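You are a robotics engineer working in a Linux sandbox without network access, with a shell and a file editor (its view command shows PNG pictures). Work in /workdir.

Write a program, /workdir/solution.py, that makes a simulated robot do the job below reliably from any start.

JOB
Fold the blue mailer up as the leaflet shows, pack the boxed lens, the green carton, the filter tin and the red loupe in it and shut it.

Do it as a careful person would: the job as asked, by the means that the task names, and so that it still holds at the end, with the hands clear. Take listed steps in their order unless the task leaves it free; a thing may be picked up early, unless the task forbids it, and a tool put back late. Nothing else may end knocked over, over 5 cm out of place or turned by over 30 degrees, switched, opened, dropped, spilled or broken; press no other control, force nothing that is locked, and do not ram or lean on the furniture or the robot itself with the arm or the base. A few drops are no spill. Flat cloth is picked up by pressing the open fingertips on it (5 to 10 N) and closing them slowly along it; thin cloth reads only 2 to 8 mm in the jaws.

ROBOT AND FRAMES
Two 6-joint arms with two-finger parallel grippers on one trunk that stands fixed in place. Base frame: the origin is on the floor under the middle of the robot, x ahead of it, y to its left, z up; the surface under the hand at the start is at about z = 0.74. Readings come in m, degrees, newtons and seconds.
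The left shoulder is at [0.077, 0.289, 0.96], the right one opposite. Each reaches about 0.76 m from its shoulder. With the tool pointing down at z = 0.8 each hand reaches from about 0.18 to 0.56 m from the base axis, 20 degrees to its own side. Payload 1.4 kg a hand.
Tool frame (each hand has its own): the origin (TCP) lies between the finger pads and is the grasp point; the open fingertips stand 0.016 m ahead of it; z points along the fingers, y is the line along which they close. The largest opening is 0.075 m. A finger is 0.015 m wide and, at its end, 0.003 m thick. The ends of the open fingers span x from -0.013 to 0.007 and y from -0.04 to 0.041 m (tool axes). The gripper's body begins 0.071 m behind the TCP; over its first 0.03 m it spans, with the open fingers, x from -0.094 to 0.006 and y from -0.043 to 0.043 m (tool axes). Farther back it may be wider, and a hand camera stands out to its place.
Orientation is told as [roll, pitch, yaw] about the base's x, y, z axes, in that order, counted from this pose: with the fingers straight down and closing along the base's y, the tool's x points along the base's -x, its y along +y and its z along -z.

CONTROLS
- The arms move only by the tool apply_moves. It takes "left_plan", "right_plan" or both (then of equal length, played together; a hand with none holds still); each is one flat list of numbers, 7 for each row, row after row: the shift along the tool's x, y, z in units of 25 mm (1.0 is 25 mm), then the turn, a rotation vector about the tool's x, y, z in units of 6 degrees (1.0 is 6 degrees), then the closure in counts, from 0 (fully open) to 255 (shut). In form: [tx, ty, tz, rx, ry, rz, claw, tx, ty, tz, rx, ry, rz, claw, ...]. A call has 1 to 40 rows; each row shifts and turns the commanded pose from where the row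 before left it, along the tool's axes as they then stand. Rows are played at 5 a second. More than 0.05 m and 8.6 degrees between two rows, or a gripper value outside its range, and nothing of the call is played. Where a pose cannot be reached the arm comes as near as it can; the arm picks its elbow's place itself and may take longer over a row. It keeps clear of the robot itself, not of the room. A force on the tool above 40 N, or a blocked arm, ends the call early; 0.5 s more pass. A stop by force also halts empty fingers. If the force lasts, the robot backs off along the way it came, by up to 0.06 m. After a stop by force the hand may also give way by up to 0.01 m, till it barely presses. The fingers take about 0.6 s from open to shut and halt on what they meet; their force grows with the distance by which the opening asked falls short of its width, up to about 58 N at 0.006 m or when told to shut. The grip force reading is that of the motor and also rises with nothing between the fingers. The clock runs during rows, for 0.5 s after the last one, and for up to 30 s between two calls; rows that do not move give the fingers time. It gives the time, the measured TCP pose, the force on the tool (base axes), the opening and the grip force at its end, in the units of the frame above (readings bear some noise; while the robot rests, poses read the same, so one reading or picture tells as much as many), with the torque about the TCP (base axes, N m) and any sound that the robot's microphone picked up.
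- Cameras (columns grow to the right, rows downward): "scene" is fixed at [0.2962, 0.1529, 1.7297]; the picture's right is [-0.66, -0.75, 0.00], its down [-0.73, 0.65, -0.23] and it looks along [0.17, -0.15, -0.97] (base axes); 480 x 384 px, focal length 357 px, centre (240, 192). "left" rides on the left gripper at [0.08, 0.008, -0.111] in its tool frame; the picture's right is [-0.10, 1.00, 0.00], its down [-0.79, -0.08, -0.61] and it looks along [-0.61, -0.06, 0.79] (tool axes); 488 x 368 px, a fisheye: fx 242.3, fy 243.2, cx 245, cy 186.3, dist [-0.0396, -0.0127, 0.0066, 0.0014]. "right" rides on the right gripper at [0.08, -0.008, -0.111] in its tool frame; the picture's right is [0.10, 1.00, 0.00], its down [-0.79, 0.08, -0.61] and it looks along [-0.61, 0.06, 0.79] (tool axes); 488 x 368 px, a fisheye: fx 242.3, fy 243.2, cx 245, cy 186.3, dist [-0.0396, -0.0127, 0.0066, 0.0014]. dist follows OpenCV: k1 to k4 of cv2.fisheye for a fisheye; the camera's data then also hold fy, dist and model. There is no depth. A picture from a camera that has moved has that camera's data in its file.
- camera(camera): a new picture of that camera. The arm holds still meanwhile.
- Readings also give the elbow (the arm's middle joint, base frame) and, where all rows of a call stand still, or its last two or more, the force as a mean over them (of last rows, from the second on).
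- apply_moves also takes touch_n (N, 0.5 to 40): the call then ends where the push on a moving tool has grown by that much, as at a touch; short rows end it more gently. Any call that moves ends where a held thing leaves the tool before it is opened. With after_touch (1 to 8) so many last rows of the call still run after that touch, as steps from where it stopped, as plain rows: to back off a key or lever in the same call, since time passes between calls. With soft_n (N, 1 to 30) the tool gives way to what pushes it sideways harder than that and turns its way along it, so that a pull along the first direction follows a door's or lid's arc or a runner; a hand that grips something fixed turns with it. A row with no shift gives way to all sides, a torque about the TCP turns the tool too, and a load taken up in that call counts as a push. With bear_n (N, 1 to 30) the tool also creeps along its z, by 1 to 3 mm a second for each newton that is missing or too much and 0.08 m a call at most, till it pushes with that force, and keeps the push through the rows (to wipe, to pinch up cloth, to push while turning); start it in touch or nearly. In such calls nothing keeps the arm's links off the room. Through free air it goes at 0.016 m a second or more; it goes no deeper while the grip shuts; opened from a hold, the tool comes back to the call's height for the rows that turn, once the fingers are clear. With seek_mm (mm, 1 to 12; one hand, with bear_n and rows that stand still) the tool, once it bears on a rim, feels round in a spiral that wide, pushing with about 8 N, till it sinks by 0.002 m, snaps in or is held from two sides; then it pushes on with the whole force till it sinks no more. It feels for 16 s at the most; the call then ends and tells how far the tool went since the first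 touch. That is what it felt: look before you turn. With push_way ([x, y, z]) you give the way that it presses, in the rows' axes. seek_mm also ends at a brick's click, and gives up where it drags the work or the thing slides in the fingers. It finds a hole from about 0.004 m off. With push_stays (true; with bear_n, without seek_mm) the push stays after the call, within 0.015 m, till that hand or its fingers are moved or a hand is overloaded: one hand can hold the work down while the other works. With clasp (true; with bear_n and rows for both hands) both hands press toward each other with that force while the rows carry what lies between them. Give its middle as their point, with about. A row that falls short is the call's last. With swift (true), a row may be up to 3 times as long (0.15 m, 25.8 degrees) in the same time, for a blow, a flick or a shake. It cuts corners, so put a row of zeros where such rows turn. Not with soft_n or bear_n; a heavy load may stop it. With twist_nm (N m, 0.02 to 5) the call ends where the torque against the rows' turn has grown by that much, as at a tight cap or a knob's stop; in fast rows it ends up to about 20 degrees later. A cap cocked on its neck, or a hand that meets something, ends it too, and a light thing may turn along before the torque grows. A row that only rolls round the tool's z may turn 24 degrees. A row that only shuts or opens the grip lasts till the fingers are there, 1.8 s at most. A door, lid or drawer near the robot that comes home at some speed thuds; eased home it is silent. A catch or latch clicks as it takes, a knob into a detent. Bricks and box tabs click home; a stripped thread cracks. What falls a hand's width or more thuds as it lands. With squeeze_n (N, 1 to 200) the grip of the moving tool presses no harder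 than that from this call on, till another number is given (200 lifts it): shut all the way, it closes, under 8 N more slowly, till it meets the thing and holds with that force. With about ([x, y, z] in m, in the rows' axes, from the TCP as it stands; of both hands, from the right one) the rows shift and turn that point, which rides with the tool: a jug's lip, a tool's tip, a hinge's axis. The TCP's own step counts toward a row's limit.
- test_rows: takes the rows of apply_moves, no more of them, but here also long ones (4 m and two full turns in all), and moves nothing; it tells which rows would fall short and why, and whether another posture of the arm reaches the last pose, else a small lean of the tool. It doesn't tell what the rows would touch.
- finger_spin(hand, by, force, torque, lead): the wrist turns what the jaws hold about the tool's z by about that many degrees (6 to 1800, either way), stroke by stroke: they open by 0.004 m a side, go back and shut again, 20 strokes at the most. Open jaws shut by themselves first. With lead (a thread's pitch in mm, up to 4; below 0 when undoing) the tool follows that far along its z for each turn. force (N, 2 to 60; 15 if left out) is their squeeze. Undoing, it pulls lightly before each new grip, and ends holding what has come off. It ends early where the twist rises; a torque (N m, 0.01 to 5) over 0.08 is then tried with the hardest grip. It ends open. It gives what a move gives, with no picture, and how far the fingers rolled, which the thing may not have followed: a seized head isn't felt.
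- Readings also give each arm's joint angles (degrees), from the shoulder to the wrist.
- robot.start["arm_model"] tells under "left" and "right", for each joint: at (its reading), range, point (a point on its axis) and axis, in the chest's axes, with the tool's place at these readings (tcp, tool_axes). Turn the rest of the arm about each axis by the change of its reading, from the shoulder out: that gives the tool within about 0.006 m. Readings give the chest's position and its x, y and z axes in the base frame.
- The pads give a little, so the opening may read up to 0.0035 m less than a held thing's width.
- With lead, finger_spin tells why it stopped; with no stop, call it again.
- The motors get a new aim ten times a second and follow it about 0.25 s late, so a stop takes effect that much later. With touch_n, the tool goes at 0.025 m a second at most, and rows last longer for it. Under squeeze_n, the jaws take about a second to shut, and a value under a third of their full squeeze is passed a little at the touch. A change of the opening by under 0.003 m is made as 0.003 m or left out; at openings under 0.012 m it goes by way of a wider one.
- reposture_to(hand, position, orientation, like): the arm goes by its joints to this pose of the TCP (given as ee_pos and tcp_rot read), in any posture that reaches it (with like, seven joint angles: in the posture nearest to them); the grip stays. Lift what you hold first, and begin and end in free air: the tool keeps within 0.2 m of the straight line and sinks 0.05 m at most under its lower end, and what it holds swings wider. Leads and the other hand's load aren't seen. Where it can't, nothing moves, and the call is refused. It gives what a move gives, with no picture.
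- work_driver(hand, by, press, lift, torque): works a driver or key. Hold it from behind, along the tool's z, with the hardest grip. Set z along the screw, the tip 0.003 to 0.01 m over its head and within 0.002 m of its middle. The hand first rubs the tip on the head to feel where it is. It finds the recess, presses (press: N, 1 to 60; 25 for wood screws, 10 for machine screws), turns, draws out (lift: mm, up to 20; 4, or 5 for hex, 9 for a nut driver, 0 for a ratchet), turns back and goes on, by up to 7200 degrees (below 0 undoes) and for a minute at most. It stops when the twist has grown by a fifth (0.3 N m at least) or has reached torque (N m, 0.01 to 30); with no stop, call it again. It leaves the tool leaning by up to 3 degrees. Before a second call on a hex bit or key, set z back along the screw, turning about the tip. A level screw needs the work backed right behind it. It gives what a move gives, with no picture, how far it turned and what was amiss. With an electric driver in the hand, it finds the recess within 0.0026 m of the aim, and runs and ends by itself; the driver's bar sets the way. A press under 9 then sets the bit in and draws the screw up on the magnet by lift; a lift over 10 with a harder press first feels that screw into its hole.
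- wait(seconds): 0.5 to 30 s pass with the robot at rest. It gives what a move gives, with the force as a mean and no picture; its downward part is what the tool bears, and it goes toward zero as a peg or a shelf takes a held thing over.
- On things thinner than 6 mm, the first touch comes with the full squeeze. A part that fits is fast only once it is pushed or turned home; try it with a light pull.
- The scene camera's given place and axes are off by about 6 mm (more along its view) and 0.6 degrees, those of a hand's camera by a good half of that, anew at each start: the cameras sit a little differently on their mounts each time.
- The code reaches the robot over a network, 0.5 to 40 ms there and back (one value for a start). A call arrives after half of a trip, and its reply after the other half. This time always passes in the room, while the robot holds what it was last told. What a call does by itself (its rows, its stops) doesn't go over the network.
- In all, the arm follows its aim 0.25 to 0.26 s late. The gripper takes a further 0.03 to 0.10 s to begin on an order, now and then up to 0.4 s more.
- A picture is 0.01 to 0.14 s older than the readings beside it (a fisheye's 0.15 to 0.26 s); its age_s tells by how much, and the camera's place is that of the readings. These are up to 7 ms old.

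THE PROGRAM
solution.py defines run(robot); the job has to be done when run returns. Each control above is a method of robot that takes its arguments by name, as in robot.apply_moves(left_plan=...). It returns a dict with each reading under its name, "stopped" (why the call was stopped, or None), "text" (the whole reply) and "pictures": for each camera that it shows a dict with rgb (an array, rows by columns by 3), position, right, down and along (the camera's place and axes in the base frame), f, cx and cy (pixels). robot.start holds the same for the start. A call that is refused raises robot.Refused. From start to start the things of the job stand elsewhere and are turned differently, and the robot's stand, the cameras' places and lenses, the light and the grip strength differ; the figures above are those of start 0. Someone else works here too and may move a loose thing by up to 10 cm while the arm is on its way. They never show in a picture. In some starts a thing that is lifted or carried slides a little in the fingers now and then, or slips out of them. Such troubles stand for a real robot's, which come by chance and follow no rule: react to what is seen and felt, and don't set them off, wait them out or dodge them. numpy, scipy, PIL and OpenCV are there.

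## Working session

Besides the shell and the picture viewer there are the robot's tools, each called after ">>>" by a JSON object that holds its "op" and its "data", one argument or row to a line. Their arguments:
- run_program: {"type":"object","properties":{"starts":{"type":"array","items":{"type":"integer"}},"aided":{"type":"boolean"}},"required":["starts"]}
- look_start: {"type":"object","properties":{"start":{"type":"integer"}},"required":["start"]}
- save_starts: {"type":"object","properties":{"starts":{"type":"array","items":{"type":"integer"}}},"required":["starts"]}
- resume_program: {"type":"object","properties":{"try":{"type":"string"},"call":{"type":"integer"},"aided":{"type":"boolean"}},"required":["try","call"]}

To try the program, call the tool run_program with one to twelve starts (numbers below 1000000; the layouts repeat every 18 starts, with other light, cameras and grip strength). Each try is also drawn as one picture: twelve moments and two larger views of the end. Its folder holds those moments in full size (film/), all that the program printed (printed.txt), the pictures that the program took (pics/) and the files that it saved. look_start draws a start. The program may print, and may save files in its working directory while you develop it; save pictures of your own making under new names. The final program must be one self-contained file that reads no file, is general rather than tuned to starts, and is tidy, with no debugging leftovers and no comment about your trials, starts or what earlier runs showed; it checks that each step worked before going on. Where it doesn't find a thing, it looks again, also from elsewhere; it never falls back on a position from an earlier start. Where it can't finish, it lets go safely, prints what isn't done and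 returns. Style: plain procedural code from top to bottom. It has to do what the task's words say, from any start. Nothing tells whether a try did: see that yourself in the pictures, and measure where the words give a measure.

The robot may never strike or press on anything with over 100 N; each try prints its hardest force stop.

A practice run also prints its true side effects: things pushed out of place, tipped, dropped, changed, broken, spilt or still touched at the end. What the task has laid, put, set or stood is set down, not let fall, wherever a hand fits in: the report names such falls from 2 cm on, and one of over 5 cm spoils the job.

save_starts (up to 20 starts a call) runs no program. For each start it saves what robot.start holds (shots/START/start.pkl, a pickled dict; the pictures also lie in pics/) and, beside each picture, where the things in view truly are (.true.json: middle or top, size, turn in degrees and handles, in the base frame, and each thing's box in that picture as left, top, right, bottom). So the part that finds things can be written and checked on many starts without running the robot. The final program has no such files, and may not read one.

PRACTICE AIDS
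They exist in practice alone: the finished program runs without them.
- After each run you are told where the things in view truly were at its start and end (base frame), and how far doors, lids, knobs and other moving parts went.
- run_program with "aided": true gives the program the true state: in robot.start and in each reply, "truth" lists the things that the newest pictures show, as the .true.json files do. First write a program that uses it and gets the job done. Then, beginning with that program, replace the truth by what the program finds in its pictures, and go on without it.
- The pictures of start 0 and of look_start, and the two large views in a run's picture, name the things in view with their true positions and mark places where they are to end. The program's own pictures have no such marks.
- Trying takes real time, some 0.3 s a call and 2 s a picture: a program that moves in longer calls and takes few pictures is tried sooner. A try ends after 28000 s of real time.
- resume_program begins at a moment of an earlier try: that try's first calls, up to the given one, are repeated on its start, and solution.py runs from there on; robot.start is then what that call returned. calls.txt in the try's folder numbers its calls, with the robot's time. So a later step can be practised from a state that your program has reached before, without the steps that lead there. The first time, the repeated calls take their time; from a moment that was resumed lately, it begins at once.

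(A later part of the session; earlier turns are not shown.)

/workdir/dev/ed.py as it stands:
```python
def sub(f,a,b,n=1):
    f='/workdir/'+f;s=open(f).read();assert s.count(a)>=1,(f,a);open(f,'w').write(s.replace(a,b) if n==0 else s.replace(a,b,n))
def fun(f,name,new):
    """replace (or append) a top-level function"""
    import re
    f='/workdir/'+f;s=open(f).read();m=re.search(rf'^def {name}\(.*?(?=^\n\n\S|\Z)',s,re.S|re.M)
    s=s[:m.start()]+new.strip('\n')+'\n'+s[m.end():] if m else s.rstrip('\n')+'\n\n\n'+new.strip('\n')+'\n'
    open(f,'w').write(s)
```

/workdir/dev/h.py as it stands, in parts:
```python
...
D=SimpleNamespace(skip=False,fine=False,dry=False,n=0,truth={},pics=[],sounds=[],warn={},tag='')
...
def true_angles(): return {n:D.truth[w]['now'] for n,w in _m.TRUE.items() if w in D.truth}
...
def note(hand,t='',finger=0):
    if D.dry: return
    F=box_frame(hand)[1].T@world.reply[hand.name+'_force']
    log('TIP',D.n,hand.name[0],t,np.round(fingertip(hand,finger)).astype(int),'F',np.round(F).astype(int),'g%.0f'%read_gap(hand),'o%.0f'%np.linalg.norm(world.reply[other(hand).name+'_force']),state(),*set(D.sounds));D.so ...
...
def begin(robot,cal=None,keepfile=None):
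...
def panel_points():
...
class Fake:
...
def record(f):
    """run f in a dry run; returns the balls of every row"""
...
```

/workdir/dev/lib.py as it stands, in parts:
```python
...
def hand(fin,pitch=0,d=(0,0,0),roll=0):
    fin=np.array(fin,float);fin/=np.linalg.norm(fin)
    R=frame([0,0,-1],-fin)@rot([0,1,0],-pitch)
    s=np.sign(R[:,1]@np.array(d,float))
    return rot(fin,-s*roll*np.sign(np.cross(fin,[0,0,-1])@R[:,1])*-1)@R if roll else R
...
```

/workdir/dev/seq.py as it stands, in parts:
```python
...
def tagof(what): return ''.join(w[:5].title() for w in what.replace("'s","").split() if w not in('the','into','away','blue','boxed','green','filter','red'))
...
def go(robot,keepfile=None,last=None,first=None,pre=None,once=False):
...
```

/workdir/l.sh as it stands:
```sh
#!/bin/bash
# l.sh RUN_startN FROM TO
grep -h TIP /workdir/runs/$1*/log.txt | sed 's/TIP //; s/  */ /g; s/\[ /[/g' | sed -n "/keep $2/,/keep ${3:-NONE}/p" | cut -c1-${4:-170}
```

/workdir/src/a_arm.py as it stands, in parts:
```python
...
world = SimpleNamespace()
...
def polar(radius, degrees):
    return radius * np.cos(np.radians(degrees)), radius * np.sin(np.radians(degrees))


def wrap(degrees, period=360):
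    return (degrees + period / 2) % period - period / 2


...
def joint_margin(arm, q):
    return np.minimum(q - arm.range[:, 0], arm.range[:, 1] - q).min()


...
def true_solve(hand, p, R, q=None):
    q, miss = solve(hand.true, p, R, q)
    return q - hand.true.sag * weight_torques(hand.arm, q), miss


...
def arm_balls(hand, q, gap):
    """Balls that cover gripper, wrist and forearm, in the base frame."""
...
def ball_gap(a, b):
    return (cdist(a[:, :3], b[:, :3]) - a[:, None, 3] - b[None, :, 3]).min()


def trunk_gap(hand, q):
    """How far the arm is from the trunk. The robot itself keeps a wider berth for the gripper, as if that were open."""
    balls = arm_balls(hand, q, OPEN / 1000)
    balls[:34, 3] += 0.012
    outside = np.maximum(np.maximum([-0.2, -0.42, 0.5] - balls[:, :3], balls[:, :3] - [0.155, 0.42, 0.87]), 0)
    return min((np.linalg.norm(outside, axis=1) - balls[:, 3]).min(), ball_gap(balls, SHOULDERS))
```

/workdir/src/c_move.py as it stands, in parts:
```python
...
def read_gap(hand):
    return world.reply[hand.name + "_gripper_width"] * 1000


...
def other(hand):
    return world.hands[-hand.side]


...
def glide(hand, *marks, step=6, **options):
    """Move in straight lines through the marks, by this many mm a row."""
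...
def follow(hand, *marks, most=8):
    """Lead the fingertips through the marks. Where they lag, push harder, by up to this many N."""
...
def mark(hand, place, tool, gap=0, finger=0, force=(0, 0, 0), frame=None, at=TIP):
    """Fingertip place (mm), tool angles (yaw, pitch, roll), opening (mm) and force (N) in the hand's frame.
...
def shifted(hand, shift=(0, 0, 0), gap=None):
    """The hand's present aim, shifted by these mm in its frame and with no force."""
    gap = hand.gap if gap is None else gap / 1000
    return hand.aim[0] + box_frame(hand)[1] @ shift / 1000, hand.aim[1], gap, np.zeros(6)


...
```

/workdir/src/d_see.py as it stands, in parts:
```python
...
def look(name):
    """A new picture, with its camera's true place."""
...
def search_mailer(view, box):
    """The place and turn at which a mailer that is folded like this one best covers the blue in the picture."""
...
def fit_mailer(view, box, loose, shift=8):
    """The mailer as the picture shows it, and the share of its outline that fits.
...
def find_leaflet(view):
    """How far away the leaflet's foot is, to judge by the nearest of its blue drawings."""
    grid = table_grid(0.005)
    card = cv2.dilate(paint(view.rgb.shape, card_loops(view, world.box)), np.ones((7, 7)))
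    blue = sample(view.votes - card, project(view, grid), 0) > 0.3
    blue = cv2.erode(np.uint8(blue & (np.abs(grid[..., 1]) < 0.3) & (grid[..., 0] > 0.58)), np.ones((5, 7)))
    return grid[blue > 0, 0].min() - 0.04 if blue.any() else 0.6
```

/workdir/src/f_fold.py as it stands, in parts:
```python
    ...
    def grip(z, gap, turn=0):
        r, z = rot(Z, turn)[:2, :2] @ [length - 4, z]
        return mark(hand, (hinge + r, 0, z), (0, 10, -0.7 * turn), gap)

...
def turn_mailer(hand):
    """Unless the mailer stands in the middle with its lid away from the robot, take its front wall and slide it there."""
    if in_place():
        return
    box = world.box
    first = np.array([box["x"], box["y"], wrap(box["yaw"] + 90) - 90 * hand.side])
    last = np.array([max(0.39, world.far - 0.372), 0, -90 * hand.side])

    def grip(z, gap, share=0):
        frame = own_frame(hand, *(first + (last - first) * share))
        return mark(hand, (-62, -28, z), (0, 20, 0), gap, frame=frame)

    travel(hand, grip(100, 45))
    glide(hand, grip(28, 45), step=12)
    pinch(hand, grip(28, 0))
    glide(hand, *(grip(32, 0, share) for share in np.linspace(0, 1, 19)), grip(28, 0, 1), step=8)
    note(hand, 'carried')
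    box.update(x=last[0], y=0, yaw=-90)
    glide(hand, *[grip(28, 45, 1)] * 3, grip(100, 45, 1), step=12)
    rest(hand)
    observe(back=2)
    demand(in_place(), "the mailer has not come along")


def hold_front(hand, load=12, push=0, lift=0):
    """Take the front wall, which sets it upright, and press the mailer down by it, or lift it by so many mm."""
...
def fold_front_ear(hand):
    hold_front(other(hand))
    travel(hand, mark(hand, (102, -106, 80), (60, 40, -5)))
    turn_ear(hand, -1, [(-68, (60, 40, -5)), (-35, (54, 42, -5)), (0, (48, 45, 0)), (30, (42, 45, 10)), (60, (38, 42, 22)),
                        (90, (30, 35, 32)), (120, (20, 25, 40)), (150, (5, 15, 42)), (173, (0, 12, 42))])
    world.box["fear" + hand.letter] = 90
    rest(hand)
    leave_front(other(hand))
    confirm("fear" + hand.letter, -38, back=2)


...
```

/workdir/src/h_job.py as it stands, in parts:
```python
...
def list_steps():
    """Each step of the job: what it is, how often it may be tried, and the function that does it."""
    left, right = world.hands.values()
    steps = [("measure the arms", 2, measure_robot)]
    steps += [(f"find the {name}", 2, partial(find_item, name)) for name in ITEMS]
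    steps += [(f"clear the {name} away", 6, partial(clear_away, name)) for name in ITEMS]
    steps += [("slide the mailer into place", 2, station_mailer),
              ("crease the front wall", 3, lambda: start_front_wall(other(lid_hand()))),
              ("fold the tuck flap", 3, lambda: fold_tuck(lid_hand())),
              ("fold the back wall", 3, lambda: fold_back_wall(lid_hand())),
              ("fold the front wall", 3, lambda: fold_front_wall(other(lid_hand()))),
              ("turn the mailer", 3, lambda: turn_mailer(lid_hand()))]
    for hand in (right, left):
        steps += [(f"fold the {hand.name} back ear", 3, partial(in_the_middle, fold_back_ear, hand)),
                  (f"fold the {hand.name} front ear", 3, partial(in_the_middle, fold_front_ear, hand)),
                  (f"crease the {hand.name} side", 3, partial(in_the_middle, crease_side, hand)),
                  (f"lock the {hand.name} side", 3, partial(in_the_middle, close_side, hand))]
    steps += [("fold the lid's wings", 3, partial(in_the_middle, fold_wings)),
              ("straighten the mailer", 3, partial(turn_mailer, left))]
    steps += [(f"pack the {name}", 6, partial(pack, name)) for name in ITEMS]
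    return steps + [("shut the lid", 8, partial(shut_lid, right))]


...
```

```bash
cd /workdir; cat > dev/lockx.py <<'E'
def lock_side(hand):
    def palm(z, gap, load=0):
        return mark(hand, (90 - max(gap - 16, 0) / 2, 28, z), (0, 51, 0), gap, force=(0, 1, -load), at=PALM)
    def squeeze(*stations,n=3,**k):
        glide(hand, *(palm(*station) for station in stations for _ in range(n)), step=3,**k)
        a=true_angles();s=hand.letter
        note(hand, (stations[-1],k,'%.1f %.1f %.1f gap %.1f f%.1f'%(a['outer'+s],a['top'+s],a['inner'+s],read_gap(hand),world.reply[hand.name+'_grip_force'])), 1)
    follow(hand, palm(24, 30))
    squeeze((23, 22), (23, 17), (23, 12), (23, 6))
    for kind,val,loads in PLAN:
        if kind=='sq':
            squeeze((20,6),(18,16),squeeze_n=200)
            glide(hand,*[palm(18,0)]*12,squeeze_n=val);squeeze((18,0))
            for load in loads:
                if not world.clicks: squeeze((12,0,load))
        else:
            squeeze((20,6),(18,15),(18,val),squeeze_n=200)
            for load in loads:
                if not world.clicks: squeeze((12,val,load))
        glide(hand, palm(12, hand.gap*1000, 3))
        if world.clicks: break
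    glide(hand, *[palm(18, 20)] * 2, *[palm(22, 30)] * 2,squeeze_n=200)
    glide(hand, shifted(hand, (0, -30, 16)), shifted(hand, (0, -50, 50)), shifted(hand, (20, -65, 90)), step=12)
E
cat > solution.py <<'E'
exec(open('/workdir/dev/seq.py').read())
exec(open('/workdir/dev/lockx.py').read())
PLAN=[('sq',5,(4,8,12,18,22)),('sq',9,(4,8,12,18,22)),('g',9,(4,8,12,18,22)),('g',8,(4,8,12,18,22))]
def run(robot): go(robot,('110_start40','CreasRightSide'),last='LockRightSide',once=True)
E
```

```text
(no output)
```

>>> {"op": "resume_program", "data": {
  "try": "110_start40",
  "call": 430,
  "aided": true
}}

```text
start 40: the program ran to its end; ended at 960 s after 61 calls; force stops 0; side effects: none; picture: runs/116_start40/film.png
truly, at the start (base frame, m): blue mailer middle [0.368, 0.029, 0.741], turned -2.0 degrees; boxed lens middle [0.557, 0.261, 0.753], turned -4.0 degrees; blue mailer inside top [0.368, 0.033, 0.743], turned -2.0 degrees; green carton middle [0.381, 0.359, 0.751], turned -169.0 degrees; filter tin middle [0.271, -0.317, 0.75], turned -48.0 degrees; red loupe middle [0.526, -0.381, 0.754], turned -46.0 degrees; blue mailer front wall middle [0.364, -0.058, 0.741], turned to 0.0 degrees (shut 90.0, open 0.0); blue mailer left front ear middle [0.248, -0.053, 0.741], turned to -0.0 degrees (shut 90.0, open 0.0); blue mailer left back ear middle [0.255, 0.12, 0.741], turned to 0.0 degrees (shut 90.0, open 0.0); blue mailer left outer wall middle [0.245, 0.034, 0.741], turned to -0.0 degrees (shut 90.0, open 0.0); blue mailer left wall top middle [0.213, 0.035, 0.741], turned to -0.0 degrees (shut 90.0, open 0.0); blue mailer left inner wall middle [0.181, 0.036, 0.741], turned to -0.0 degrees (shut 90.0, open 0.0); blue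 mailer back wall middle [0.371, 0.117, 0.741], turned to -0.0 degrees (shut 90.0, open 0.0); blue mailer left lid wing middle [0.271, 0.209, 0.741], turned to 0.0 degrees (shut 90.0, open 0.0); blue mailer right front ear middle [0.48, -0.062, 0.741], turned to -0.0 degrees (shut 90.0, open 0.0); blue mailer lid middle [0.374, 0.204, 0.741], turned to -0.0 degrees (shut 90.0, open 0.0)
truly, at the end (base frame, m): blue mailer middle [0.38, 0.012, 0.741], turned -87.0 degrees; boxed lens middle [0.557, 0.409, 0.753], turned 62.0 degrees; blue mailer inside top [0.384, 0.012, 0.743], turned -87.0 degrees; green carton middle [0.373, 0.397, 0.751], turned -119.0 degrees; filter tin middle [0.406, -0.395, 0.75], turned -148.0 degrees; red loupe middle [0.526, -0.381, 0.754], turned -46.0 degrees; blue mailer left inner wall middle [0.37, 0.198, 0.742], turned to 0.0 degrees (shut 90.0, open 0.0); blue mailer left wall top middle [0.372, 0.167, 0.742], turned to 0.0 degrees (shut 90.0, open 0.0); blue mailer left front ear middle [0.299, 0.119, 0.769], turned to -36.0 degrees (shut 90.0, open 0.0); blue mailer left lid wing middle [0.437, 0.119, 0.858], turned to -0.2 degrees (shut 90.0, open 0.0); blue mailer left outer wall middle [0.374, 0.134, 0.742], turned to 0.3 degrees (shut 90.0, open 0.0); blue mailer right lid wing middle [0.448, -0.088, 0.858], turned to 1.1 degrees (shut 90.0, open 0.0); blue mailer right wall top middle [0.385, -0.078, 0.8], turned to 82.2 degrees (shut 90.0, open 0.0); blue mailer left back ear middle [0.434, 0.131, 0.769], turned to 0.0 degrees (shut 90.0, open 0.0); blue mailer right front ear middle [0.351, -0.08, 0.77], turned to 89.5 degrees (shut 90.0, open 0.0); blue mailer right outer wall middle [0.385, -0.081, 0.771], turned to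 89.5 degrees (shut 90.0, open 0.0)
truly, parts that move: blue mailer front wall turns from 90 (shut) to 0 (open) degrees: 0 at the start, 0 to 153.7 on the way, 87.8 at the end; blue mailer left front ear turns from 90 (shut) to 0 (open) degrees: -0 at the start, -48.7 to -0 on the way, -36 at the end; blue mailer left back ear turns from 90 (shut) to 0 (open) degrees: 0 at the start, 0 to 0 on the way, 0 at the end; blue mailer left outer wall turns from 90 (shut) to 0 (open) degrees: -0 at the start, -0 to 0.4 on the way, 0.3 at the end; blue mailer left wall top turns from 90 (shut) to 0 (open) degrees: -0 at the start, -0 to -0 on the way, 0 at the end; blue mailer left inner wall turns from 90 (shut) to 0 (open) degrees: -0 at the start, -0 to -0 on the way, 0 at the end; blue mailer back wall turns from 90 (shut) to 0 (open) degrees: -0 at the start, -0 to 133.9 on the way, 87.2 at the end; blue mailer left lid wing turns from 90 (shut) to 0 (open) degrees: 0 at the start, -1 to 0.3 on the way, -0.2 at the end
```

```bash
cd /workdir; grep -A60 "(23, 6)" runs/116*/log.txt | cut -c5-170
```

```text
461 r ((23, 6), {}, '89.3 81.4 85.7 gap 16.6 f48.5') [94 29 25] F [ 3 -2  1] g17 o10 topR=81 innerR=86
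462 r ((18, 16), {'squeeze_n': 200}, '89.8 78.1 90.1 gap 15.9 f44.4') [94 28 24] F [ 4 -5  6] g16 o11 topR=78 innerR=90
464 r ((18, 0), {}, '88.9 79.5 88.9 gap 16.3 f8.0') [93 29 24] F [ 1 -4  4] g16 o11 outerR=89
465 r ((12, 0, 4), {}, '89.0 79.0 89.5 gap 17.0 f7.2') [94 31 22] F [ 2 -7 11] g17 o11 
466 r ((12, 0, 8), {}, '89.0 79.1 89.6 gap 17.0 f7.0') [93 31 21] F [ 1 -6 12] g17 o11 
467 r ((12, 0, 12), {}, '89.0 79.0 89.7 gap 17.0 f8.0') [92 32 20] F [ 1 -4 14] g17 o10 
468 r ((12, 0, 18), {}, '88.9 78.9 89.9 gap 17.8 f7.7') [92 32 15] F [-1 -2 14] g18 o10 
469 r ((12, 0, 22), {}, '88.9 78.9 90.0 gap 18.1 f5.4') [91 32 13] F [-1 -3 20] g18 o11 
471 r ((18, 16), {'squeeze_n': 200}, '89.2 73.3 98.7 gap 15.9 f0.9') [94 30 18] F [-1  0  1] g16 o11 back=85 lid=5 topR=73 innerR=99
473 r ((18, 0), {}, '89.5 71.2 102.8 gap 13.7 f6.1') [94 30 18] F [ 1 -1  2] g14 o11 topR=71 innerR=103
474 r ((12, 0, 4), {}, '89.5 71.2 103.0 gap 13.7 f6.4') [94 29 16] F [ 1 -5  8] g14 o10 
475 r ((12, 0, 8), {}, '89.4 71.2 103.0 gap 13.7 f6.1') [93 30 14] F [ 1 -5 10] g14 o10 
476 r ((12, 0, 12), {}, '89.5 71.1 103.1 gap 13.7 f6.2') [92 31 15] F [ 0 -4 14] g14 o10 
477 r ((12, 0, 18), {}, '89.5 71.1 103.2 gap 13.3 f5.6') [92 31 14] F [ 0 -2 20] g13 o9 
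478 r ((12, 0, 22), {}, '89.5 71.2 103.2 gap 13.3 f6.3') [92 30 13] F [ 1 -3 23] g13 o10 
ODD 480 stopped in row 10 (right hand): the held thing left the tool; the commanded pose is now the measured one
482 r ((18, 9), {'squeeze_n': 200}, '89.9 70.5 109.6 gap 8.9 f25.7') [94 29 19] F [0 0 0] g9 o8 innerR=110 X=379 Y=12
483 r ((12, 9, 4), {}, '89.9 82.1 98.3 gap 8.5 f54.9') [94 29 13] F [-1 -1  4] g8 o12 topR=82 innerR=98 click, click heard: click, click
seen 0.91 n0 x-1.0 y-0.7 yaw-0.1
== keep LockRightSide call 491 front=88 back=87 lid=2
```

```bash
cd /workdir; cat > /tmp/e.py <<'E'
import sys;sys.path.insert(0,'/workdir/dev')
from ed import *
fun('src/f_fold.py','lock_side','''def lock_side(hand):
    """Pinch the wall, which brings its tabs over their slots, and press on its top with the palm till they click."""
    def palm(z, gap, load=0):
        return mark(hand, (90 - max(gap - 16, 0) / 2, 28, z), (0, 51, 0), gap, force=(0, 1, -load), at=PALM)

    def squeeze(*stations):
        glide(hand, *(palm(*station) for station in stations for _ in range(3)), step=3)
        note(hand, stations[-1], 1)

    follow(hand, palm(24, 30))
    note(hand, 'palm', 1)
    squeeze((23, 22), (23, 17), (23, 12), (23, 6))
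    for gap in (9, 9, 10, 8, 9, 11):
        squeeze((19, 18), (18, 15), (18, gap), (18, gap))
        for stations in [(12, gap, 4)], [(12, gap, 8)], [(12, gap, 14)], [(12, 14, 14), (12, gap, 14), (12, gap, 20)]:
            if not world.clicks:
                squeeze(*stations)
        glide(hand, palm(12, gap, 3))
        if world.clicks:
            squeeze((12, 14, 3), (12, 14, 16))
            break
    glide(hand, palm(12, 14, 3), *[palm(18, 20)] * 2, *[palm(22, 30)] * 2)
    glide(hand, shifted(hand, (0, -30, 16)), shifted(hand, (0, -50, 50)), shifted(hand, (20, -65, 90)), step=12)
''')
E
python3 /tmp/e.py; cat > solution.py <<'E'
exec(open('/workdir/dev/seq.py').read())
def run(robot): go(robot,('110_start40','CreasRightSide'),last='LockLeftSide')
E
./l.sh 110_start29 LockRightSide FoldLeftFrontEar | cut -c1-170 | head -24; grep -n "def trunk_gap" -A14 src/a_arm.py; grep -h "gauge" runs/110*/log.txt; grep -h "keep TurnMaile" -B2 runs/110*/log.txt | grep carried | cut -c1-150
```

```text
== keep LockRightSide call 510 front=88 lid=1
pinch 2.3
514 r lid [68 63 101] F [0 2 11] g2 o1 
534 l left [151 -12 90] F [0 1 0] g0 o12 bearL=172
seen 0.76 n0 x-2.1 y-4.0 yaw-0.5
confirm bearL 0 0
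== keep FoldLeftBackEar call 539 bearL=95
pinch 2.3
543 r front [30 -61 23] F [-1 0 12] g2 o1 front=90 X=366
ODD 545 stopped in row 5 (left hand): the force on the tool passed its limit at 46 N (the readings are from after the stop) (hand on the robot's body); the commanded pose
retry FoldLeftFrontEar call 545: the left arm was stopped: stopped in row 5 (left hand): the force on the tool passed its limit at 46 N (the readings are from after the s
seen 0.76 n0 x-0.7 y-3.5 yaw-0.0
resync right 5 3
pinch 2.1
557 r front [30 -61 22] F [-1 0 12] g2 o1 X=364
ODD 559 left hand out of reach, approached as far as the arm can: row 1 (row 1: the arm would meet the robot's body; short by 0.005 m and 1.0 degrees)
retry FoldLeftFrontEar call 560: the left arm fell short of a pose | send:105 < send:85 < glide:118 < turn_ear:220 < fold_front_ear:243 < in_the_middle:38 l:[100. -107. 8
seen 0.75 n0 x-0.7 y-3.6 yaw-0.1
pinch 2.3
571 l carried [33 -30 27] F [0 0 0] g2 o2 tuck=86 X=382 yaw=-88
seen 0.74 n0 x-0.1 y-3.3 yaw+0.0
pinch 2.3
578 r front [30 -61 23] F [-2 0 11] g2 o0 
594 l left [150 -10 90] F [0 -1 -1] g0 o14 fearL=94 X=380
187:def trunk_gap(hand, q):
188-    """How far the arm is from the trunk. The robot itself keeps a wider berth for the gripper, as if that were open."""
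189-    balls = arm_balls(hand, q, OPEN / 1000)
190-    balls[:34, 3] += 0.012
191-    outside = np.maximum(np.maximum([-0.2, -0.42, 0.5] - balls[:, :3], balls[:, :3] - [0.155, 0.42, 0.87]), 0)
192-    return min((np.linalg.norm(outside, axis=1) - balls[:, 3]).min(), ball_gap(balls, SHOULDERS))
TIP gauge -5.8 -4.4 yaw -1.40 far 0.630
TIP gauge 5.4 -2.6 yaw -0.87 far 0.680
TIP gauge -3.3 -5.7 yaw -0.65 far 0.710
TIP gauge -1.7 -14.5 yaw -2.05 far 0.740
TIP gauge -6.6 7.0 yaw 1.86 far 0.615
TIP gauge 4.2 4.2 yaw 0.53 far 0.600
TIP gauge -0.4 -9.3 yaw -2.08 far 0.650
TIP gauge -10.5 11.5 yaw 1.81 far 0.655
TIP 372 l carried [ 33 -57  30] F [0 0 1] g2 o1 front=86 back=70 X=381 Y=-2 yaw=-89 tilt=3
TIP 357 r carried [ 40 -68  27] F [ 0 -1  0] g2 o1 front=89 X=395 Y=1 yaw=-90
TIP 380 l carried [ 41 -73  28] F [-1  0  0] g2 o1 front=89 X=388 Y=10 yaw=-87
TIP 367 r carried [ 57 -51  29] F [0 0 0] g2 o1 front=88 X=394 Y=-1 yaw=-92
TIP 340 l carried [ 48 -75  27] F [0 0 1] g2 o1 front=90 back=69 X=386 Y=10 yaw=-88
TIP 335 l carried [ 51 -70  27] F [0 1 0] g2 o1 front=89 back=71 Y=-9 yaw=-92
```

>>> {"op": "resume_program", "data": {
  "try": "110_start40",
  "call": 430,
  "aided": true
}}

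```text
start 40: the program ran to its end; ended at 1179 s after 169 calls; force stops 0; side effects: none; picture: runs/117_start40/film.png
truly, at the start (base frame, m): blue mailer middle [0.368, 0.029, 0.741], turned -2.0 degrees; boxed lens middle [0.557, 0.261, 0.753], turned -4.0 degrees; blue mailer inside top [0.368, 0.033, 0.743], turned -2.0 degrees; green carton middle [0.381, 0.359, 0.751], turned -169.0 degrees; filter tin middle [0.271, -0.317, 0.75], turned -48.0 degrees; red loupe middle [0.526, -0.381, 0.754], turned -46.0 degrees; blue mailer front wall middle [0.364, -0.058, 0.741], turned to 0.0 degrees (shut 90.0, open 0.0); blue mailer left front ear middle [0.248, -0.053, 0.741], turned to -0.0 degrees (shut 90.0, open 0.0); blue mailer left back ear middle [0.255, 0.12, 0.741], turned to 0.0 degrees (shut 90.0, open 0.0); blue mailer left outer wall middle [0.245, 0.034, 0.741], turned to -0.0 degrees (shut 90.0, open 0.0); blue mailer left wall top middle [0.213, 0.035, 0.741], turned to -0.0 degrees (shut 90.0, open 0.0); blue mailer left inner wall middle [0.181, 0.036, 0.741], turned to -0.0 degrees (shut 90.0, open 0.0); blue mailer back wall middle [0.371, 0.117, 0.741], turned to -0.0 degrees (shut 90.0, open 0.0); blue mailer left lid wing middle [0.271, 0.209, 0.741], turned to 0.0 degrees (shut 90.0, open 0.0); blue mailer right front ear middle [0.48, -0.062, 0.741], turned to -0.0 degrees (shut 90.0, open 0.0); blue mailer lid middle [0.374, 0.204, 0.741], turned to -0.0 degrees (shut 90.0, open 0.0)
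truly, at the end (base frame, m): blue mailer middle [0.38, 0.012, 0.741], turned -88.0 degrees; boxed lens middle [0.557, 0.409, 0.753], turned 62.0 degrees; blue mailer inside top [0.384, 0.012, 0.743], turned -88.0 degrees; green carton middle [0.373, 0.397, 0.751], turned -119.0 degrees; filter tin middle [0.406, -0.395, 0.75], turned -148.0 degrees; red loupe middle [0.526, -0.381, 0.754], turned -46.0 degrees; blue mailer left lid wing middle [0.435, 0.118, 0.858], turned to -0.9 degrees (shut 90.0, open 0.0); blue mailer right lid wing middle [0.444, -0.089, 0.858], turned to -0.8 degrees (shut 90.0, open 0.0); blue mailer left wall top middle [0.376, 0.102, 0.799], turned to 91.4 degrees (shut 90.0, open 0.0); blue mailer right wall top middle [0.384, -0.078, 0.8], turned to 90.2 degrees (shut 90.0, open 0.0); blue mailer left front ear middle [0.343, 0.101, 0.769], turned to 89.5 degrees (shut 90.0, open 0.0); blue mailer left outer wall middle [0.376, 0.105, 0.771], turned to 89.5 degrees (shut 90.0, open 0.0); blue mailer right front ear middle [0.351, -0.08, 0.769], turned to 89.5 degrees (shut 90.0, open 0.0); blue mailer left inner wall middle [0.376, 0.098, 0.771], turned to 87.9 degrees (shut 90.0, open 0.0); blue mailer right outer wall middle [0.384, -0.082, 0.771], turned to 89.5 degrees (shut 90.0, open 0.0); blue mailer left back ear middle [0.409, 0.103, 0.769], turned to 89.5 degrees (shut 90.0, open 0.0)
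truly, parts that move: blue mailer front wall turns from 90 (shut) to 0 (open) degrees: 0 at the start, 0 to 91.3 on the way, 90.6 at the end; blue mailer left front ear turns from 90 (shut) to 0 (open) degrees: -0 at the start, -36.3 to 171.5 on the way, 89.5 at the end; blue mailer left back ear turns from 90 (shut) to 0 (open) degrees: 0 at the start, 0 to 172 on the way, 89.5 at the end; blue mailer left outer wall turns from 90 (shut) to 0 (open) degrees: -0 at the start, -0 to 90.7 on the way, 89.5 at the end; blue mailer left wall top turns from 90 (shut) to 0 (open) degrees: -0 at the start, -0 to 99.1 on the way, 91.4 at the end; blue mailer left inner wall turns from 90 (shut) to 0 (open) degrees: -0 at the start, -0 to 111.1 on the way, 87.9 at the end; blue mailer back wall turns from 90 (shut) to 0 (open) degrees: -0 at the start, -0 to 89.7 on the way, 89.7 at the end; blue mailer left lid wing turns from 90 (shut) to 0 (open) degrees: 0 at the start, -1 to 0.2 on the way, -0.9 at the end
```

```bash
cd /workdir; grep -E "\((23|18|12), [0-9]+(, [0-9]+)?\)|retry|keep" runs/117*/log.txt | cut -c5-140
```

```text
457 r (23, 6) [96 27 26] F [ 3 -2  3] g17 o11 outerR=90 topR=80 innerR=87
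458 r (18, 9) [95 29 23] F [ 5 -7  8] g16 o11 topR=76 innerR=92
461 r (12, 9, 4) [94 30 20] F [ 3 -7 11] g8 o12 topR=82 innerR=99 click, click heard: click, click
463 r (12, 14, 16) [96 30 11] F [ 0 -2 18] g14 o10 topR=90 innerR=90
== keep LockRightSide call 470 front=88 lid=2
== keep FoldLeftBackEar call 494 bearL=90
== keep FoldLeftFrontEar call 521 
== keep CreasLeftSide call 556 outerL=47 X=378 Y=11
583 l (23, 6) [96 29 24] F [-1 -1  1] g9 o15 fearL=90 topL=69 innerL=111
586 l (18, 9) [96 31 19] F [0 1 1] g8 o11 topL=72 innerL=108
587 l (12, 9, 4) [97 31 19] F [ 3 -3 10] g8 o10 
588 l (12, 9, 8) [97 31 19] F [ 3 -3 13] g8 o10 
589 l (12, 9, 14) [98 33 19] F [ 2 -4 19] g8 o11 
590 l (12, 9, 20) [100  32  15] F [ 1 -3 22] g10 o12 topL=92 innerL=89 click, click heard: click, click
592 l (12, 14, 16) [99 32 15] F [ 2 -1 16] g14 o10 
== keep LockLeftSide call 599 back=90 lid=0 tuck=85
```

```bash
cd /workdir; cat > /tmp/a.py <<'E'
exec(open('/workdir/dev/seq.py').read())
for n in range(18):
    r=Fake(n);begin(r);t=[t for t in r.start['truth'] if 'leaflet' in t['name']]
    v=look('scene');world.box,_=fit_mailer(v,search_mailer(v,dict.fromkeys(PANELS,0)),{})
    print(n,'%.3f'%find_leaflet(v),t and [t[0][k] for k in('centre','size','yaw') if k in t[0]],end=' | ' if n%2==0 else '\n')
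for x in (.375,.39,.405,.43):
    r=Fake(4);begin(r,keepfile=('110_start40','TurnMaile'));world.box.update(x=x,y=0,yaw=-90);world.far=.6;in_place=lambda:True;D.warn={};out={}
    T=list_steps();i=[tagof(t[0]) for t in T].index('TurnMaile')
    for t in T[i+1:i+10]:
        D.tag=tagof(t[0]);world.troubled=False
        try: B=np.vstack(record(t[2]))
        except Trouble as e: print(D.tag,e);continue
        out[D.tag[4:]]=round((B[:,0]+B[:,3]-.25*(B[:,2]-TABLE))[np.abs(B[:,1])<.3].max(),3)
    print(x,'reach',sorted(out.items(),key=lambda k:-k[1])[:3],{k[0][4:]+k[2]:v[0] for k,v in D.warn.items() if k[2] in('trunk','joint','miss')})
E
cd /tmp; python3 /tmp/a.py
```

```text
0 0.690 [] | 1 0.635 []
2 0.605 [] | 3 0.725 []
4 0.660 [] | 5 0.750 []
6 0.645 [] | 7 0.635 []
8 0.665 [] | 9 0.660 []
10 0.695 [] | 11 0.735 []
12 0.660 [] | 13 0.645 []
14 0.725 [] | 15 0.770 []
16 0.740 [] | 17 0.780 []
0.375 reach [('RightBackEar', np.float64(0.625)), ('LeftBackEar', np.float64(0.624)), ('RightSide', np.float64(0.539))] {}
0.39 reach [('RightBackEar', np.float64(0.64)), ('LeftBackEar', np.float64(0.639)), ('RightSide', np.float64(0.554))] {}
0.405 reach [('RightBackEar', np.float64(0.655)), ('LeftBackEar', np.float64(0.654)), ('RightSide', np.float64(0.568))] {}
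FoldRightBackEar a pose is out of the right arm's reach
FoldLeftBackEar a pose is out of the left arm's reach
0.43 reach [('RightFrontEar', np.float64(0.67)), ('LeftFrontEar', np.float64(0.67)), ('LidWings', np.float64(0.591))] {}
```

```bash
cd /workdir; cat > /tmp/a.py <<'E'
exec(open('/workdir/dev/seq.py').read())
r=Fake(4);begin(r,keepfile=('110_start40','TurnMaile'));world.box.update(x=.375,y=0,yaw=-90);world.far=.6
h=world.hands[1];hold_front(other(h));o=other(h);O=arm_balls(o,o.q,0)
def ev(angle,tool,z=18):
    cos,sin=polar(1,angle);m=mark(h,(90+38*cos+5*sin,-(61-38*sin+5*cos),z),tool);q,e=true_solve(h,*m[:2]);B=arm_balls(h,q,0)
    bx=dict(world.box,fearL=max(angle,-38));world.box,old=bx,world.box;PP=panel_points();world.box=old;C=B[np.r_[2:11,13:len(B)]]
    d={n:(cKDTree(P).query(C[:,:3])[0]-C[:,3]).min()*1e3 for n,P in PP.items()};n=min((k for k in d if k!='fearL'),key=d.get)
    return round(trunk_gap(h,q)*1e3),round(ball_gap(B,O)*1e3),round(joint_margin(h.arm,q)),round(d['fearL']),n,round(d[n])
for a,t in [(-68,(60,40,-5)),(-35,(54,42,-5)),(0,(48,45,0)),(30,(42,45,10)),(60,(38,42,22)),(90,(30,35,32)),(120,(20,25,40)),(150,(5,15,42))]: print(a,t,ev(a,t))
print('high',ev(-68,(60,40,-5),80))
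for t in [(70,40,-5),(70,30,-5),(80,35,-5),(60,30,-5),(60,40,5),(70,40,0),(70,40,-12),(80,40,-12)]: print(t,ev(-68,t,80),ev(-68,t),ev(-35,t))
E
cd /tmp; python3 /tmp/a.py
```

```text
-68 (60, 40, -5) (23, 71, 16, 9, 'front', 30)
-35 (54, 42, -5) (21, 84, 13, -5, 'front', 32)
0 (48, 45, 0) (27, 98, 14, 0, 'front', 31)
30 (42, 45, 10) (44, 109, 20, 4, 'front', 33)
60 (38, 42, 22) (61, 114, 29, 7, 'front', 31)
90 (30, 35, 32) (68, 113, 37, 7, 'front', 29)
120 (20, 25, 40) (69, 100, 43, 8, 'front', 24)
150 (5, 15, 42) (53, 82, 41, 5, 'front', 13)
high (23, 75, 21, 50, 'front', 59)
(70, 40, -5) (36, 77, 23, 49, 'front', 58) (36, 78, 18, 8, 'front', 30) (41, 91, 18, -7, 'front', 30)
(70, 30, -5) (40, 60, 32, 51, 'front', 57) (39, 57, 26, 9, 'front', 26) (50, 70, 26, -8, 'front', 24)
(80, 35, -5) (40, 72, 29, 50, 'front', 56) (40, 70, 24, 7, 'front', 28) (51, 86, 24, -7, 'front', 27)
(60, 30, -5) (32, 59, 31, 51, 'front', 57) (26, 50, 26, 10, 'front', 25) (38, 64, 25, -7, 'front', 23)
(60, 40, 5) (30, 82, 25, 48, 'front', 56) (31, 74, 20, 5, 'front', 25) (42, 91, 21, -5, 'front', 29)
(70, 40, 0) (41, 79, 25, 48, 'front', 56) (40, 77, 20, 5, 'front', 27) (52, 92, 21, -6, 'front', 29)
(70, 40, -12) (30, 76, 19, 51, 'front', 59) (27, 77, 14, 11, 'front', 34) (26, 92, 14, -5, 'front', 32)
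(80, 40, -12) (33, 80, 21, 50, 'front', 58) (33, 81, 15, 9, 'front', 34) (33, 95, 16, -6, 'front', 32)
```

```bash
cd /workdir; cat > /tmp/e.py <<'E'
import sys;sys.path.insert(0,'/workdir/dev')
from ed import *
f='src/f_fold.py'
sub(f,'(102, -106, 80), (60, 40, -5)','(102, -106, 80), (70, 37, -2)')
sub(f,'(-68, (60, 40, -5)), (-35, (54, 42, -5)), (0, (48, 45, 0)), (30, (42, 45, 10))','(-68, (70, 37, -2)), (-35, (62, 39, -1)), (0, (53, 42, 3)), (30, (45, 44, 11))')
fun(f,'in_place','''def work_place():
    """How far out the mailer stands while its sides are folded: the hands need room from the trunk and from the leaflet."""
    return 0.392 + 0.1 * (world.far - 0.6)


def in_place():
    box = world.box
    return abs(box["x"] - work_place()) < 0.016 and abs(box["y"]) < 0.025 and abs(wrap(box["yaw"] + 90)) < 6
''')
sub(f,'np.array([max(0.39, world.far - 0.372), 0,','np.array([work_place(), 0,')
sub(f,'''    glide(hand, *(grip(32, 0, share) for share in np.linspace(0, 1, 19)), grip(28, 0, 1), step=8)
''','''    glide(hand, *(grip(32, 0, share) for share in np.linspace(0, 1, 19)), step=8)
    follow(hand, grip(31, 0, 1), most=3)
    glide(hand, grip(28, 0, 1))
''')
sub('src/h_job.py','("turn the mailer", 3,','("turn the mailer", 4,')
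E
python3 /tmp/e.py; sed -n '1,/^def fold_tuck/p' src/f_fold.py; sed -n '/^def fold_back_wall/,/^def work_place/p' src/f_fold.py
```

```text
# ---------------------------------------------------------------- folding

def hold(hand, u, v, tool, push=0, load=20, z=1, aside=0):
    """Press the card down with the shut fingertips."""
    travel(hand, mark(hand, (u - aside, v, z + 30), tool))
    glide(hand, mark(hand, (u, v, z), tool), mark(hand, (u, v, z), tool, force=(-push, 0, -load)))


def let_go(hand, shift=(0, 0, 90)):
    glide(hand, shifted(hand, (0, 0, 3)))
    glide(hand, shifted(hand, shift), step=20)
    rest(hand)


def pinch(hand, pose):
    """Shut the fingers on the card."""
    glide(hand, *[pose] * 5)
    log('TIP pinch', round(read_gap(hand), 1))
    demand(0.6 < read_gap(hand) < 8, "the fingers have not caught the card")


def crack(hand, hinge, length, v=0):
    """Break the crease of a flap that lies flat: push on its edge with a pad and lift it by friction.

    The first lift is short. After it the edge stands higher on the pad, which gives the next one a better hold.
    """
    def pad(r, z, push=0, lift=0):
        return mark(hand, (hinge + r, v, z), (0, 0, 12), 57, 1, (-push, 0, lift))

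    def raised(angle, push, lift):
        return pad(*polar(length - 2, angle), push, lift)

    travel(hand, pad(length + 9, 90))
    for top in (17, 34, 34, 34, 34):
        glide(hand, pad(length + 9, 15), step=20)
        glide(hand, pad(length + 9, 0), pad(length + 5, 0, 0, -4), *(pad(length - 2, 0, push, -4) for push in (3, 5, 8, 12)),
              raised(7, 12, 0), raised(13, 12, 2), raised(21, 11, 3), step=4)
        lift = 3
        for _ in range(6):
            r, _, z = fingertip(hand, 1) - [hinge, 0, 0]
            angle, held = np.degrees(np.arctan2(z, r)), length - 14 < np.hypot(r, z) < length + 8 and r > 0.4 * length
            note(hand, f'top {top} lift {lift} angle {angle:.0f} {held}', 1)
            if angle > top or not held:
                break
            lift += 1
            glide(hand, raised(angle + 10, np.interp(angle, (18, 34), (11, 5)), lift * np.interp(angle, (18, 34), (1, 0.5))), step=4)
        glide(hand, pad(r + 3, z, 2), pad(length + 20, z + 5), step=8)
        if held and angle > 30:
            glide(hand, pad(length + 25, 80), step=20)
            return
    raise Trouble("a crease does not give way")


def on_arc(hand, hinge, v, stations):
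    """Marks for shut fingertips that push a flap round. A station: radius, angle, the hand's roll, force."""
    marks = []
    for radius, angle, roll, force in stations:
        cos, sin = polar(1, angle)
        marks.append(mark(hand, (hinge + radius * cos, v, radius * sin + 1.5), (0, 15, roll), force=(-force * sin, 0, force * cos)))
    return marks


def raise_flap(hand, hinge, length, v):
    """Get under a cracked flap and push it past the upright."""
    r = length - 12
    glide(hand, mark(hand, (hinge + length + 14, v, 30), (0, 15, 40)), step=20)
    glide(hand, *on_arc(hand, hinge, v, [(length + 14, 2, 40, 0)]))
    follow(hand, *on_arc(hand, hinge, v, [(length + 10, 2, 40, 0), (r + 3, 4, 40, 1), (r + 2, 20, 40, 3), (r, 45, 40, 4), (r, 68, 40, 5),
                                          (r, 88, 40, 5), (r, 106, 40, 5), (r, 122, 40, 6), (r, 138, 40, 6)]))


def leave_flap(hand, hinge, v, radius):
    """Let a flap that is pressed over come back slowly."""
    glide(hand, *on_arc(hand, hinge, v, [(radius, 130, 40, 3), (radius - 2, 110, 40, 0), (radius, 85, 40, 0), (radius + 10, 50, 40, 0)]))
    note(hand, 'left')


def press_wall(hand, v, *stations):
    """Press down on a wall that leans in. The force is so steep that it also keeps the mailer from sliding."""
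    marks = []
    for angle, load in stations:
        u, z = polar(46, angle)
        marks.append(mark(hand, (59 + u, v, z + 1.5), (0, 5, 38), force=(-0.25 * load, 0, -load)))
    glide(hand, *marks)
    note(hand, stations[-1])


def lift_by_flap(hand, hinge, length, angle):
    """Break the crease of a flat panel: take the flap that stands at its end and lift it."""
    def grip(z, gap, turn=0):
        r, z = rot(Z, turn)[:2, :2] @ [length - 4, z]
        return mark(hand, (hinge + r, 0, z), (0, 10, -0.7 * turn), gap)

    travel(hand, grip(100, 45))
    glide(hand, grip(24, 45), step=12)
    pinch(hand, grip(24, 0))
    glide(hand, *(grip(24, 0, turn) for turn in np.linspace(5, angle, 5)))
    note(hand, 'lifted')
    glide(hand, grip(24, 0, angle / 2.5), step=10)
    glide(hand, *[grip(24, 45, angle / 2.5)] * 3, grip(90, 45, angle / 2.5), step=12)


def start_front_wall(hand):
    """Break the front wall's crease while the mailer still lies flat and firm."""
    hold(other(hand), 0, 20, (0, 10, 45), push=4)
    crack(hand, 59, 58, 28)
    world.box["front"] = 18
    rest(hand)
    let_go(other(hand), (0, 0, 40))
    observe()


def fold_tuck(hand):
def fold_back_wall(hand):
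    """Fold the back wall well over. It springs back till the lid leans out of the way."""
    hold(other(hand), 28, 0, (0, 2, 52), load=18, push=2)
    if world.box["back"] < 10:
        lift_by_flap(hand, 59, 173, 42)
        world.box["back"] = 15
        glide(hand, mark(hand, (262, 0, 110), (0, 15, 45)), step=20)
    else:
        travel(hand, mark(hand, (262, 0, 45), (0, 15, 45)))
    glide(hand, mark(hand, (262, 0, 20), (0, 15, 45)), step=20)
    glide(hand, *on_arc(hand, 59, 0, [(200, 4, 45, 0), (160, 7, 48, 0), (155, 25, 50, 1), (140, 42, 50, 1), (95, 55, 50, 2)]))
    follow(hand, *on_arc(hand, 59, 0, [(52, 70, 45, 4), (48, 90, 40, 5), (48, 106, 40, 5), (48, 120, 40, 6), (47, 132, 40, 6)]))
    leave_flap(hand, 59, 0, 46)
    world.box.update(back=71, tuck=85)
    let_go(hand, (150, 0, 0))
    let_go(other(hand), (60, 0, 60))
    confirm("back", 0, back=8)
    demand(world.box["back"] > 57, "the back wall leans too far out")


def fold_front_wall(hand):
    hold(other(hand), 22, -40, (40, 35, -20), push=4, aside=10)
    travel(hand, mark(hand, (131, 24, 60), (0, 15, 40)))
    raise_flap(hand, 59, 58, 24)
    press_wall(hand, 24, (145, 12), (155, 20), (165, 24))
    leave_flap(hand, 59, 24, 44)
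    world.box.update(front=87, fearL=-38, fearR=-38)
    let_go(hand)
    let_go(other(hand), (-10, -10, 70))
    confirm("front", 18, front=5, back=3)
    demand(world.box["front"] > 78, "the front wall leans too far out")


def work_place():
```

```bash
cd /workdir; sed -n 1,30p src/a_arm.py; cat src/e_tpush.py; sed -n '/^def twist_wing/,/^def fold_wings/p' src/f_fold.py
```

```text
import heapq
import itertools
import re
from contextlib import suppress
from functools import lru_cache, partial
from types import SimpleNamespace

import cv2
import numpy as np
from scipy.ndimage import map_coordinates
from scipy.optimize import least_squares
from scipy.spatial import cKDTree
from scipy.spatial.distance import cdist
from scipy.spatial.transform import Rotation

TABLE = 0.74
OPEN = 75           # mm between the open fingers
X, Y, Z = np.eye(3)
DOWN = np.diag([-1.0, 1.0, -1.0])
SHOULDERS = np.array([[0.07, side * 0.295, z, 0.08] for side in (1, -1) for z in (0.9, 0.96)])
JOINTS = [0, 1, 3, 4, 5, 6]
world = SimpleNamespace()


class Trouble(Exception):
    """A step did not go as planned."""


def demand(condition, trouble):
    if not condition:
# ---------------------------------------------------------------- sliding the flat mailer into place
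# Places on the table are complex numbers here: x + iy.

FRICTION_CENTRE, FRICTION_RADIUS = 0.045j, 0.135
CORNERS = np.array([(side * x + 1j * y) / 1000 for side in (1, -1)
                    for x, y in ((70, 283), (131, 209), (218, 55), (218, -55), (135, -112), (90, -117))])


def make_pushes():
    """Pushes on the edges, in the mailer's frame: the fingertip's way, and the shift and turn that the mailer makes."""
    edges = [(0, 283, -90), (45, 283, -90), (78, 252, 180), (108, 216.5, -108), (131, 188, 180), (145, 82, 180), (195, 55, -90),
             (215, 0, 180), (195, -55, 90), (145, -82, 180), (75, -117, 90), (35, -117, 90)]
    edges += [(-x, y, 180 - inward) for x, y, inward in edges if x]
    ways, shifts, turns = [], [], []
    for (x, y, inward), aside, length in itertools.product(edges, (-20, 0, 20), (0.015, 0.03, 0.05, 0.08, 0.12, 0.17, 0.23)):
        normal, force = np.exp(1j * np.radians([inward, inward + aside]))
        place = (x + 1j * y) / 1000
        moment = (np.conj(place - FRICTION_CENTRE) * force).imag + 1e-6
        pole = FRICTION_CENTRE + 1j * force * FRICTION_RADIUS ** 2 / moment
        spins = np.exp(1j * np.linspace(0, np.sign(moment) * length / abs(place - pole), 9))
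        ways.append([place - 0.018 * normal, *(pole + (place - 0.003 * normal - pole) * spins)])
        shifts.append(pole - pole * spins[-1])
        turns.append(spins[-1])
    return np.array(ways), np.array(shifts), np.array(turns)


def off_station(place, spin):
    """How far the mailer is from lying with its lid to the left or right, in units of what is allowed."""
    x = np.clip(0.39, world.far - 0.36, world.far - 0.24)
    goals = ((x - 0.02j, np.exp(-0.18j)), (x + 0.02j, -np.exp(0.18j)))
    return np.min([np.hypot(np.abs(place - goal) / 0.018, np.angle(spin / facing) / 0.09) for goal, facing in goals], 0)


def plan_pushes():
    """First pushes of the best series that bring the mailer to its station: each is its number and the fingertip's way."""
    ways, shifts, turns = make_pushes()
    place, spin = np.array([world.box["x"] + 1j * world.box["y"]]), np.exp(1j * np.radians([world.box["yaw"]]))
    start, things = place + spin * ways, np.array([x + 1j * y for x, y, _ in world.items.values()])
    far = max(world.far, (place + spin * CORNERS).real.max() + 0.005)
    spent, first, found = np.zeros(1), None, []
    for _ in range(5):
        tips = place[:, None, None] + spin[:, None, None] * ways[:, ::3]
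        place, spin = (place[:, None] + spin[:, None] * shifts).ravel(), np.outer(spin, turns).ravel()
        spent = (spent[:, None] + 1 + 5 * np.abs(ways[:, -1] - ways[:, 1])).ravel()
        first = np.arange(len(ways)) if first is None else np.repeat(first, len(ways))
        tips, corners = tips.reshape(len(place), -1), place[:, None] + spin[:, None] * CORNERS
        reach = np.min([np.abs(tips - 0.06 - 0.3j * side).max(1) for side in (1, -1)], 0)
        allowed = (reach < 0.56) & (tips.real.min(1) > max(world.far - 0.42, 0.2)) & (tips.real.max(1) < world.far - 0.02)
        allowed &= (corners.real.min(1) > 0.15) & (corners.real.max(1) < far)
        allowed &= (place + spin * FRICTION_CENTRE).real > world.far - 0.38
        for thing in things:
            allowed &= np.abs(np.c_[tips, corners] - thing).min(1) > 0.05
        off = off_station(place, spin)
        best = np.argsort(np.where(allowed, spent + off, np.inf))[:min(allowed.sum(), 400)]
        place, spin, spent, first = place[best], spin[best], spent[best], first[best]
        found += zip(spent + 2 * np.maximum(off[best], 0.4), first)
    return [(index, start[index]) for index in dict.fromkeys(index for _, index in sorted(found))]


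def push_along(way):
    """Move the shut fingertips along this way on the table. Tells whether an arm could do so."""
    options = []
    for hand in world.hands.values():
        around = obstacles(hand)
        bearing = np.degrees(np.angle(way.mean() - 0.06 - 0.3j * hand.side))
        for turn, pitch in itertools.product((0, 45, -45, 90, -90), (20, 30, 42)):
            marks = [mark(hand, (0, 0, z), (0, pitch, 0), force=(0, 0, -load), frame=own_frame(hand, tip.real, tip.imag, bearing + turn))
                     for tip, z, load in [(way[0], 50, 0), *((tip, 0, 2.5) for tip in way)]]
            raised = [(p + 0.03 * Z, *others) for p, *others in marks[1::3]]
            options.append((min(ease(hand, raised, around), ease(hand, marks[1::4]) - 5, 22) - abs(turn) / 20 - abs(pitch - 25) / 10, hand, marks))
    room, hand, marks = max(options, key=lambda option: option[0])
    if room < 10:
        return False
    travel(hand, marks[0])
    glide(hand, *marks[1:], step=10)
    for _ in range(2):
        lag = (marks[-1][0] - measured_pose(hand)[0]) * [1, 1, 0]
        if np.linalg.norm(lag) > 0.003:
            glide(hand, (hand.aim[0] + lag, *marks[-1][1:]))
        log('TIP lag', np.round(lag * 1000, 1), np.round(fingertip(hand)[2], 1))
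    glide(hand, shifted(hand, (0, 0, 50)), step=15)
    note(hand, 'pushed')
    rest(hand)
    return True


def station_mailer():
    """Push the flat mailer to where both arms can fold it. A push that did not help is not tried again."""
    tried, best = set(), np.inf
    for _ in range(20):
        off = off_station(world.box["x"] + 1j * world.box["y"], np.exp(1j * np.radians(world.box["yaw"])))
        log('TIP off', round(off, 1), *(round(world.box[k], 3) for k in ('x', 'y', 'yaw')))
        if off < 1:
            return
        if off < best - 0.5:
            tried, best = set(), off
        try:
            for number, way in [push for push in plan_pushes() if push[0] not in tried][:30]:
                tried.add(number)
                if push_along(way):
                    break
        except Trouble as trouble:
            print(f"Pushing the mailer: {trouble}.")
            failed(trouble)
            withdraw()
        observe(far=True)
    raise Trouble("the mailer does not come into place")
def twist_wing(hand):
    """Break a wing's crease by turning the wing between the fingers."""
    def grip(radius, angle, gap):
        return at_wing(hand, radius, angle, 120 + (radius - 22) / 2, (90 - angle, 60, 0), gap)

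    travel(hand, grip(85, 0, 40))
    glide(hand, grip(22, 0, 40), step=12)
    pinch(hand, grip(22, 0, 0))
    glide(hand, *(grip(22, angle, 0) for angle in range(10, 61, 10)))
    note(hand, 'turned')
    glide(hand, grip(22, 30, 0), *[grip(22, 30, 25)] * 3, grip(75, 30, 25), step=10)
    world.box["wing" + hand.letter] = 28


def by_wing(hand, radius, angle, gap, force=0):
    """A mark for the front fingertip behind a wing."""
    return at_wing(hand, radius, angle, 106, (90, 68, 0), gap, -1, force, 3)


def wrap_wing(hand):
    """Fold a wing flat onto the lid with one finger while the other backs the lid, and keep hold of both."""
    travel(hand, by_wing(hand, 75, -5, 50))
    follow(hand, *(by_wing(hand, *station) for station in (
        (34, -5, 50), (33, 40, 55, 2), (33, 75, 58, 3), (32, 100, 58, 3), (31, 125, 46, 3))), most=4)
    glide(hand, *(by_wing(hand, *station) for station in ((29, 150, 28, 3), (27, 172, 12, 2), *[(27, 176, 0)] * 4)))
    note(hand, 'wrapped')
    demand(read_gap(hand) > 3.5, "a wing has slipped off the finger")
    glide(hand, (*hand.aim, 0, wrench(-6 * Z, hand.aim[1] @ TIP)))


def leave_wing(hand):
    glide(hand, *(by_wing(hand, *station) for station in ((27, 176, 0), (27, 150, 30), (33, 110, 58), (50, 60, 62), (90, 30, 62))))
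    world.box["wing" + hand.letter] = 98
    rest(hand)


def fold_wings():
```

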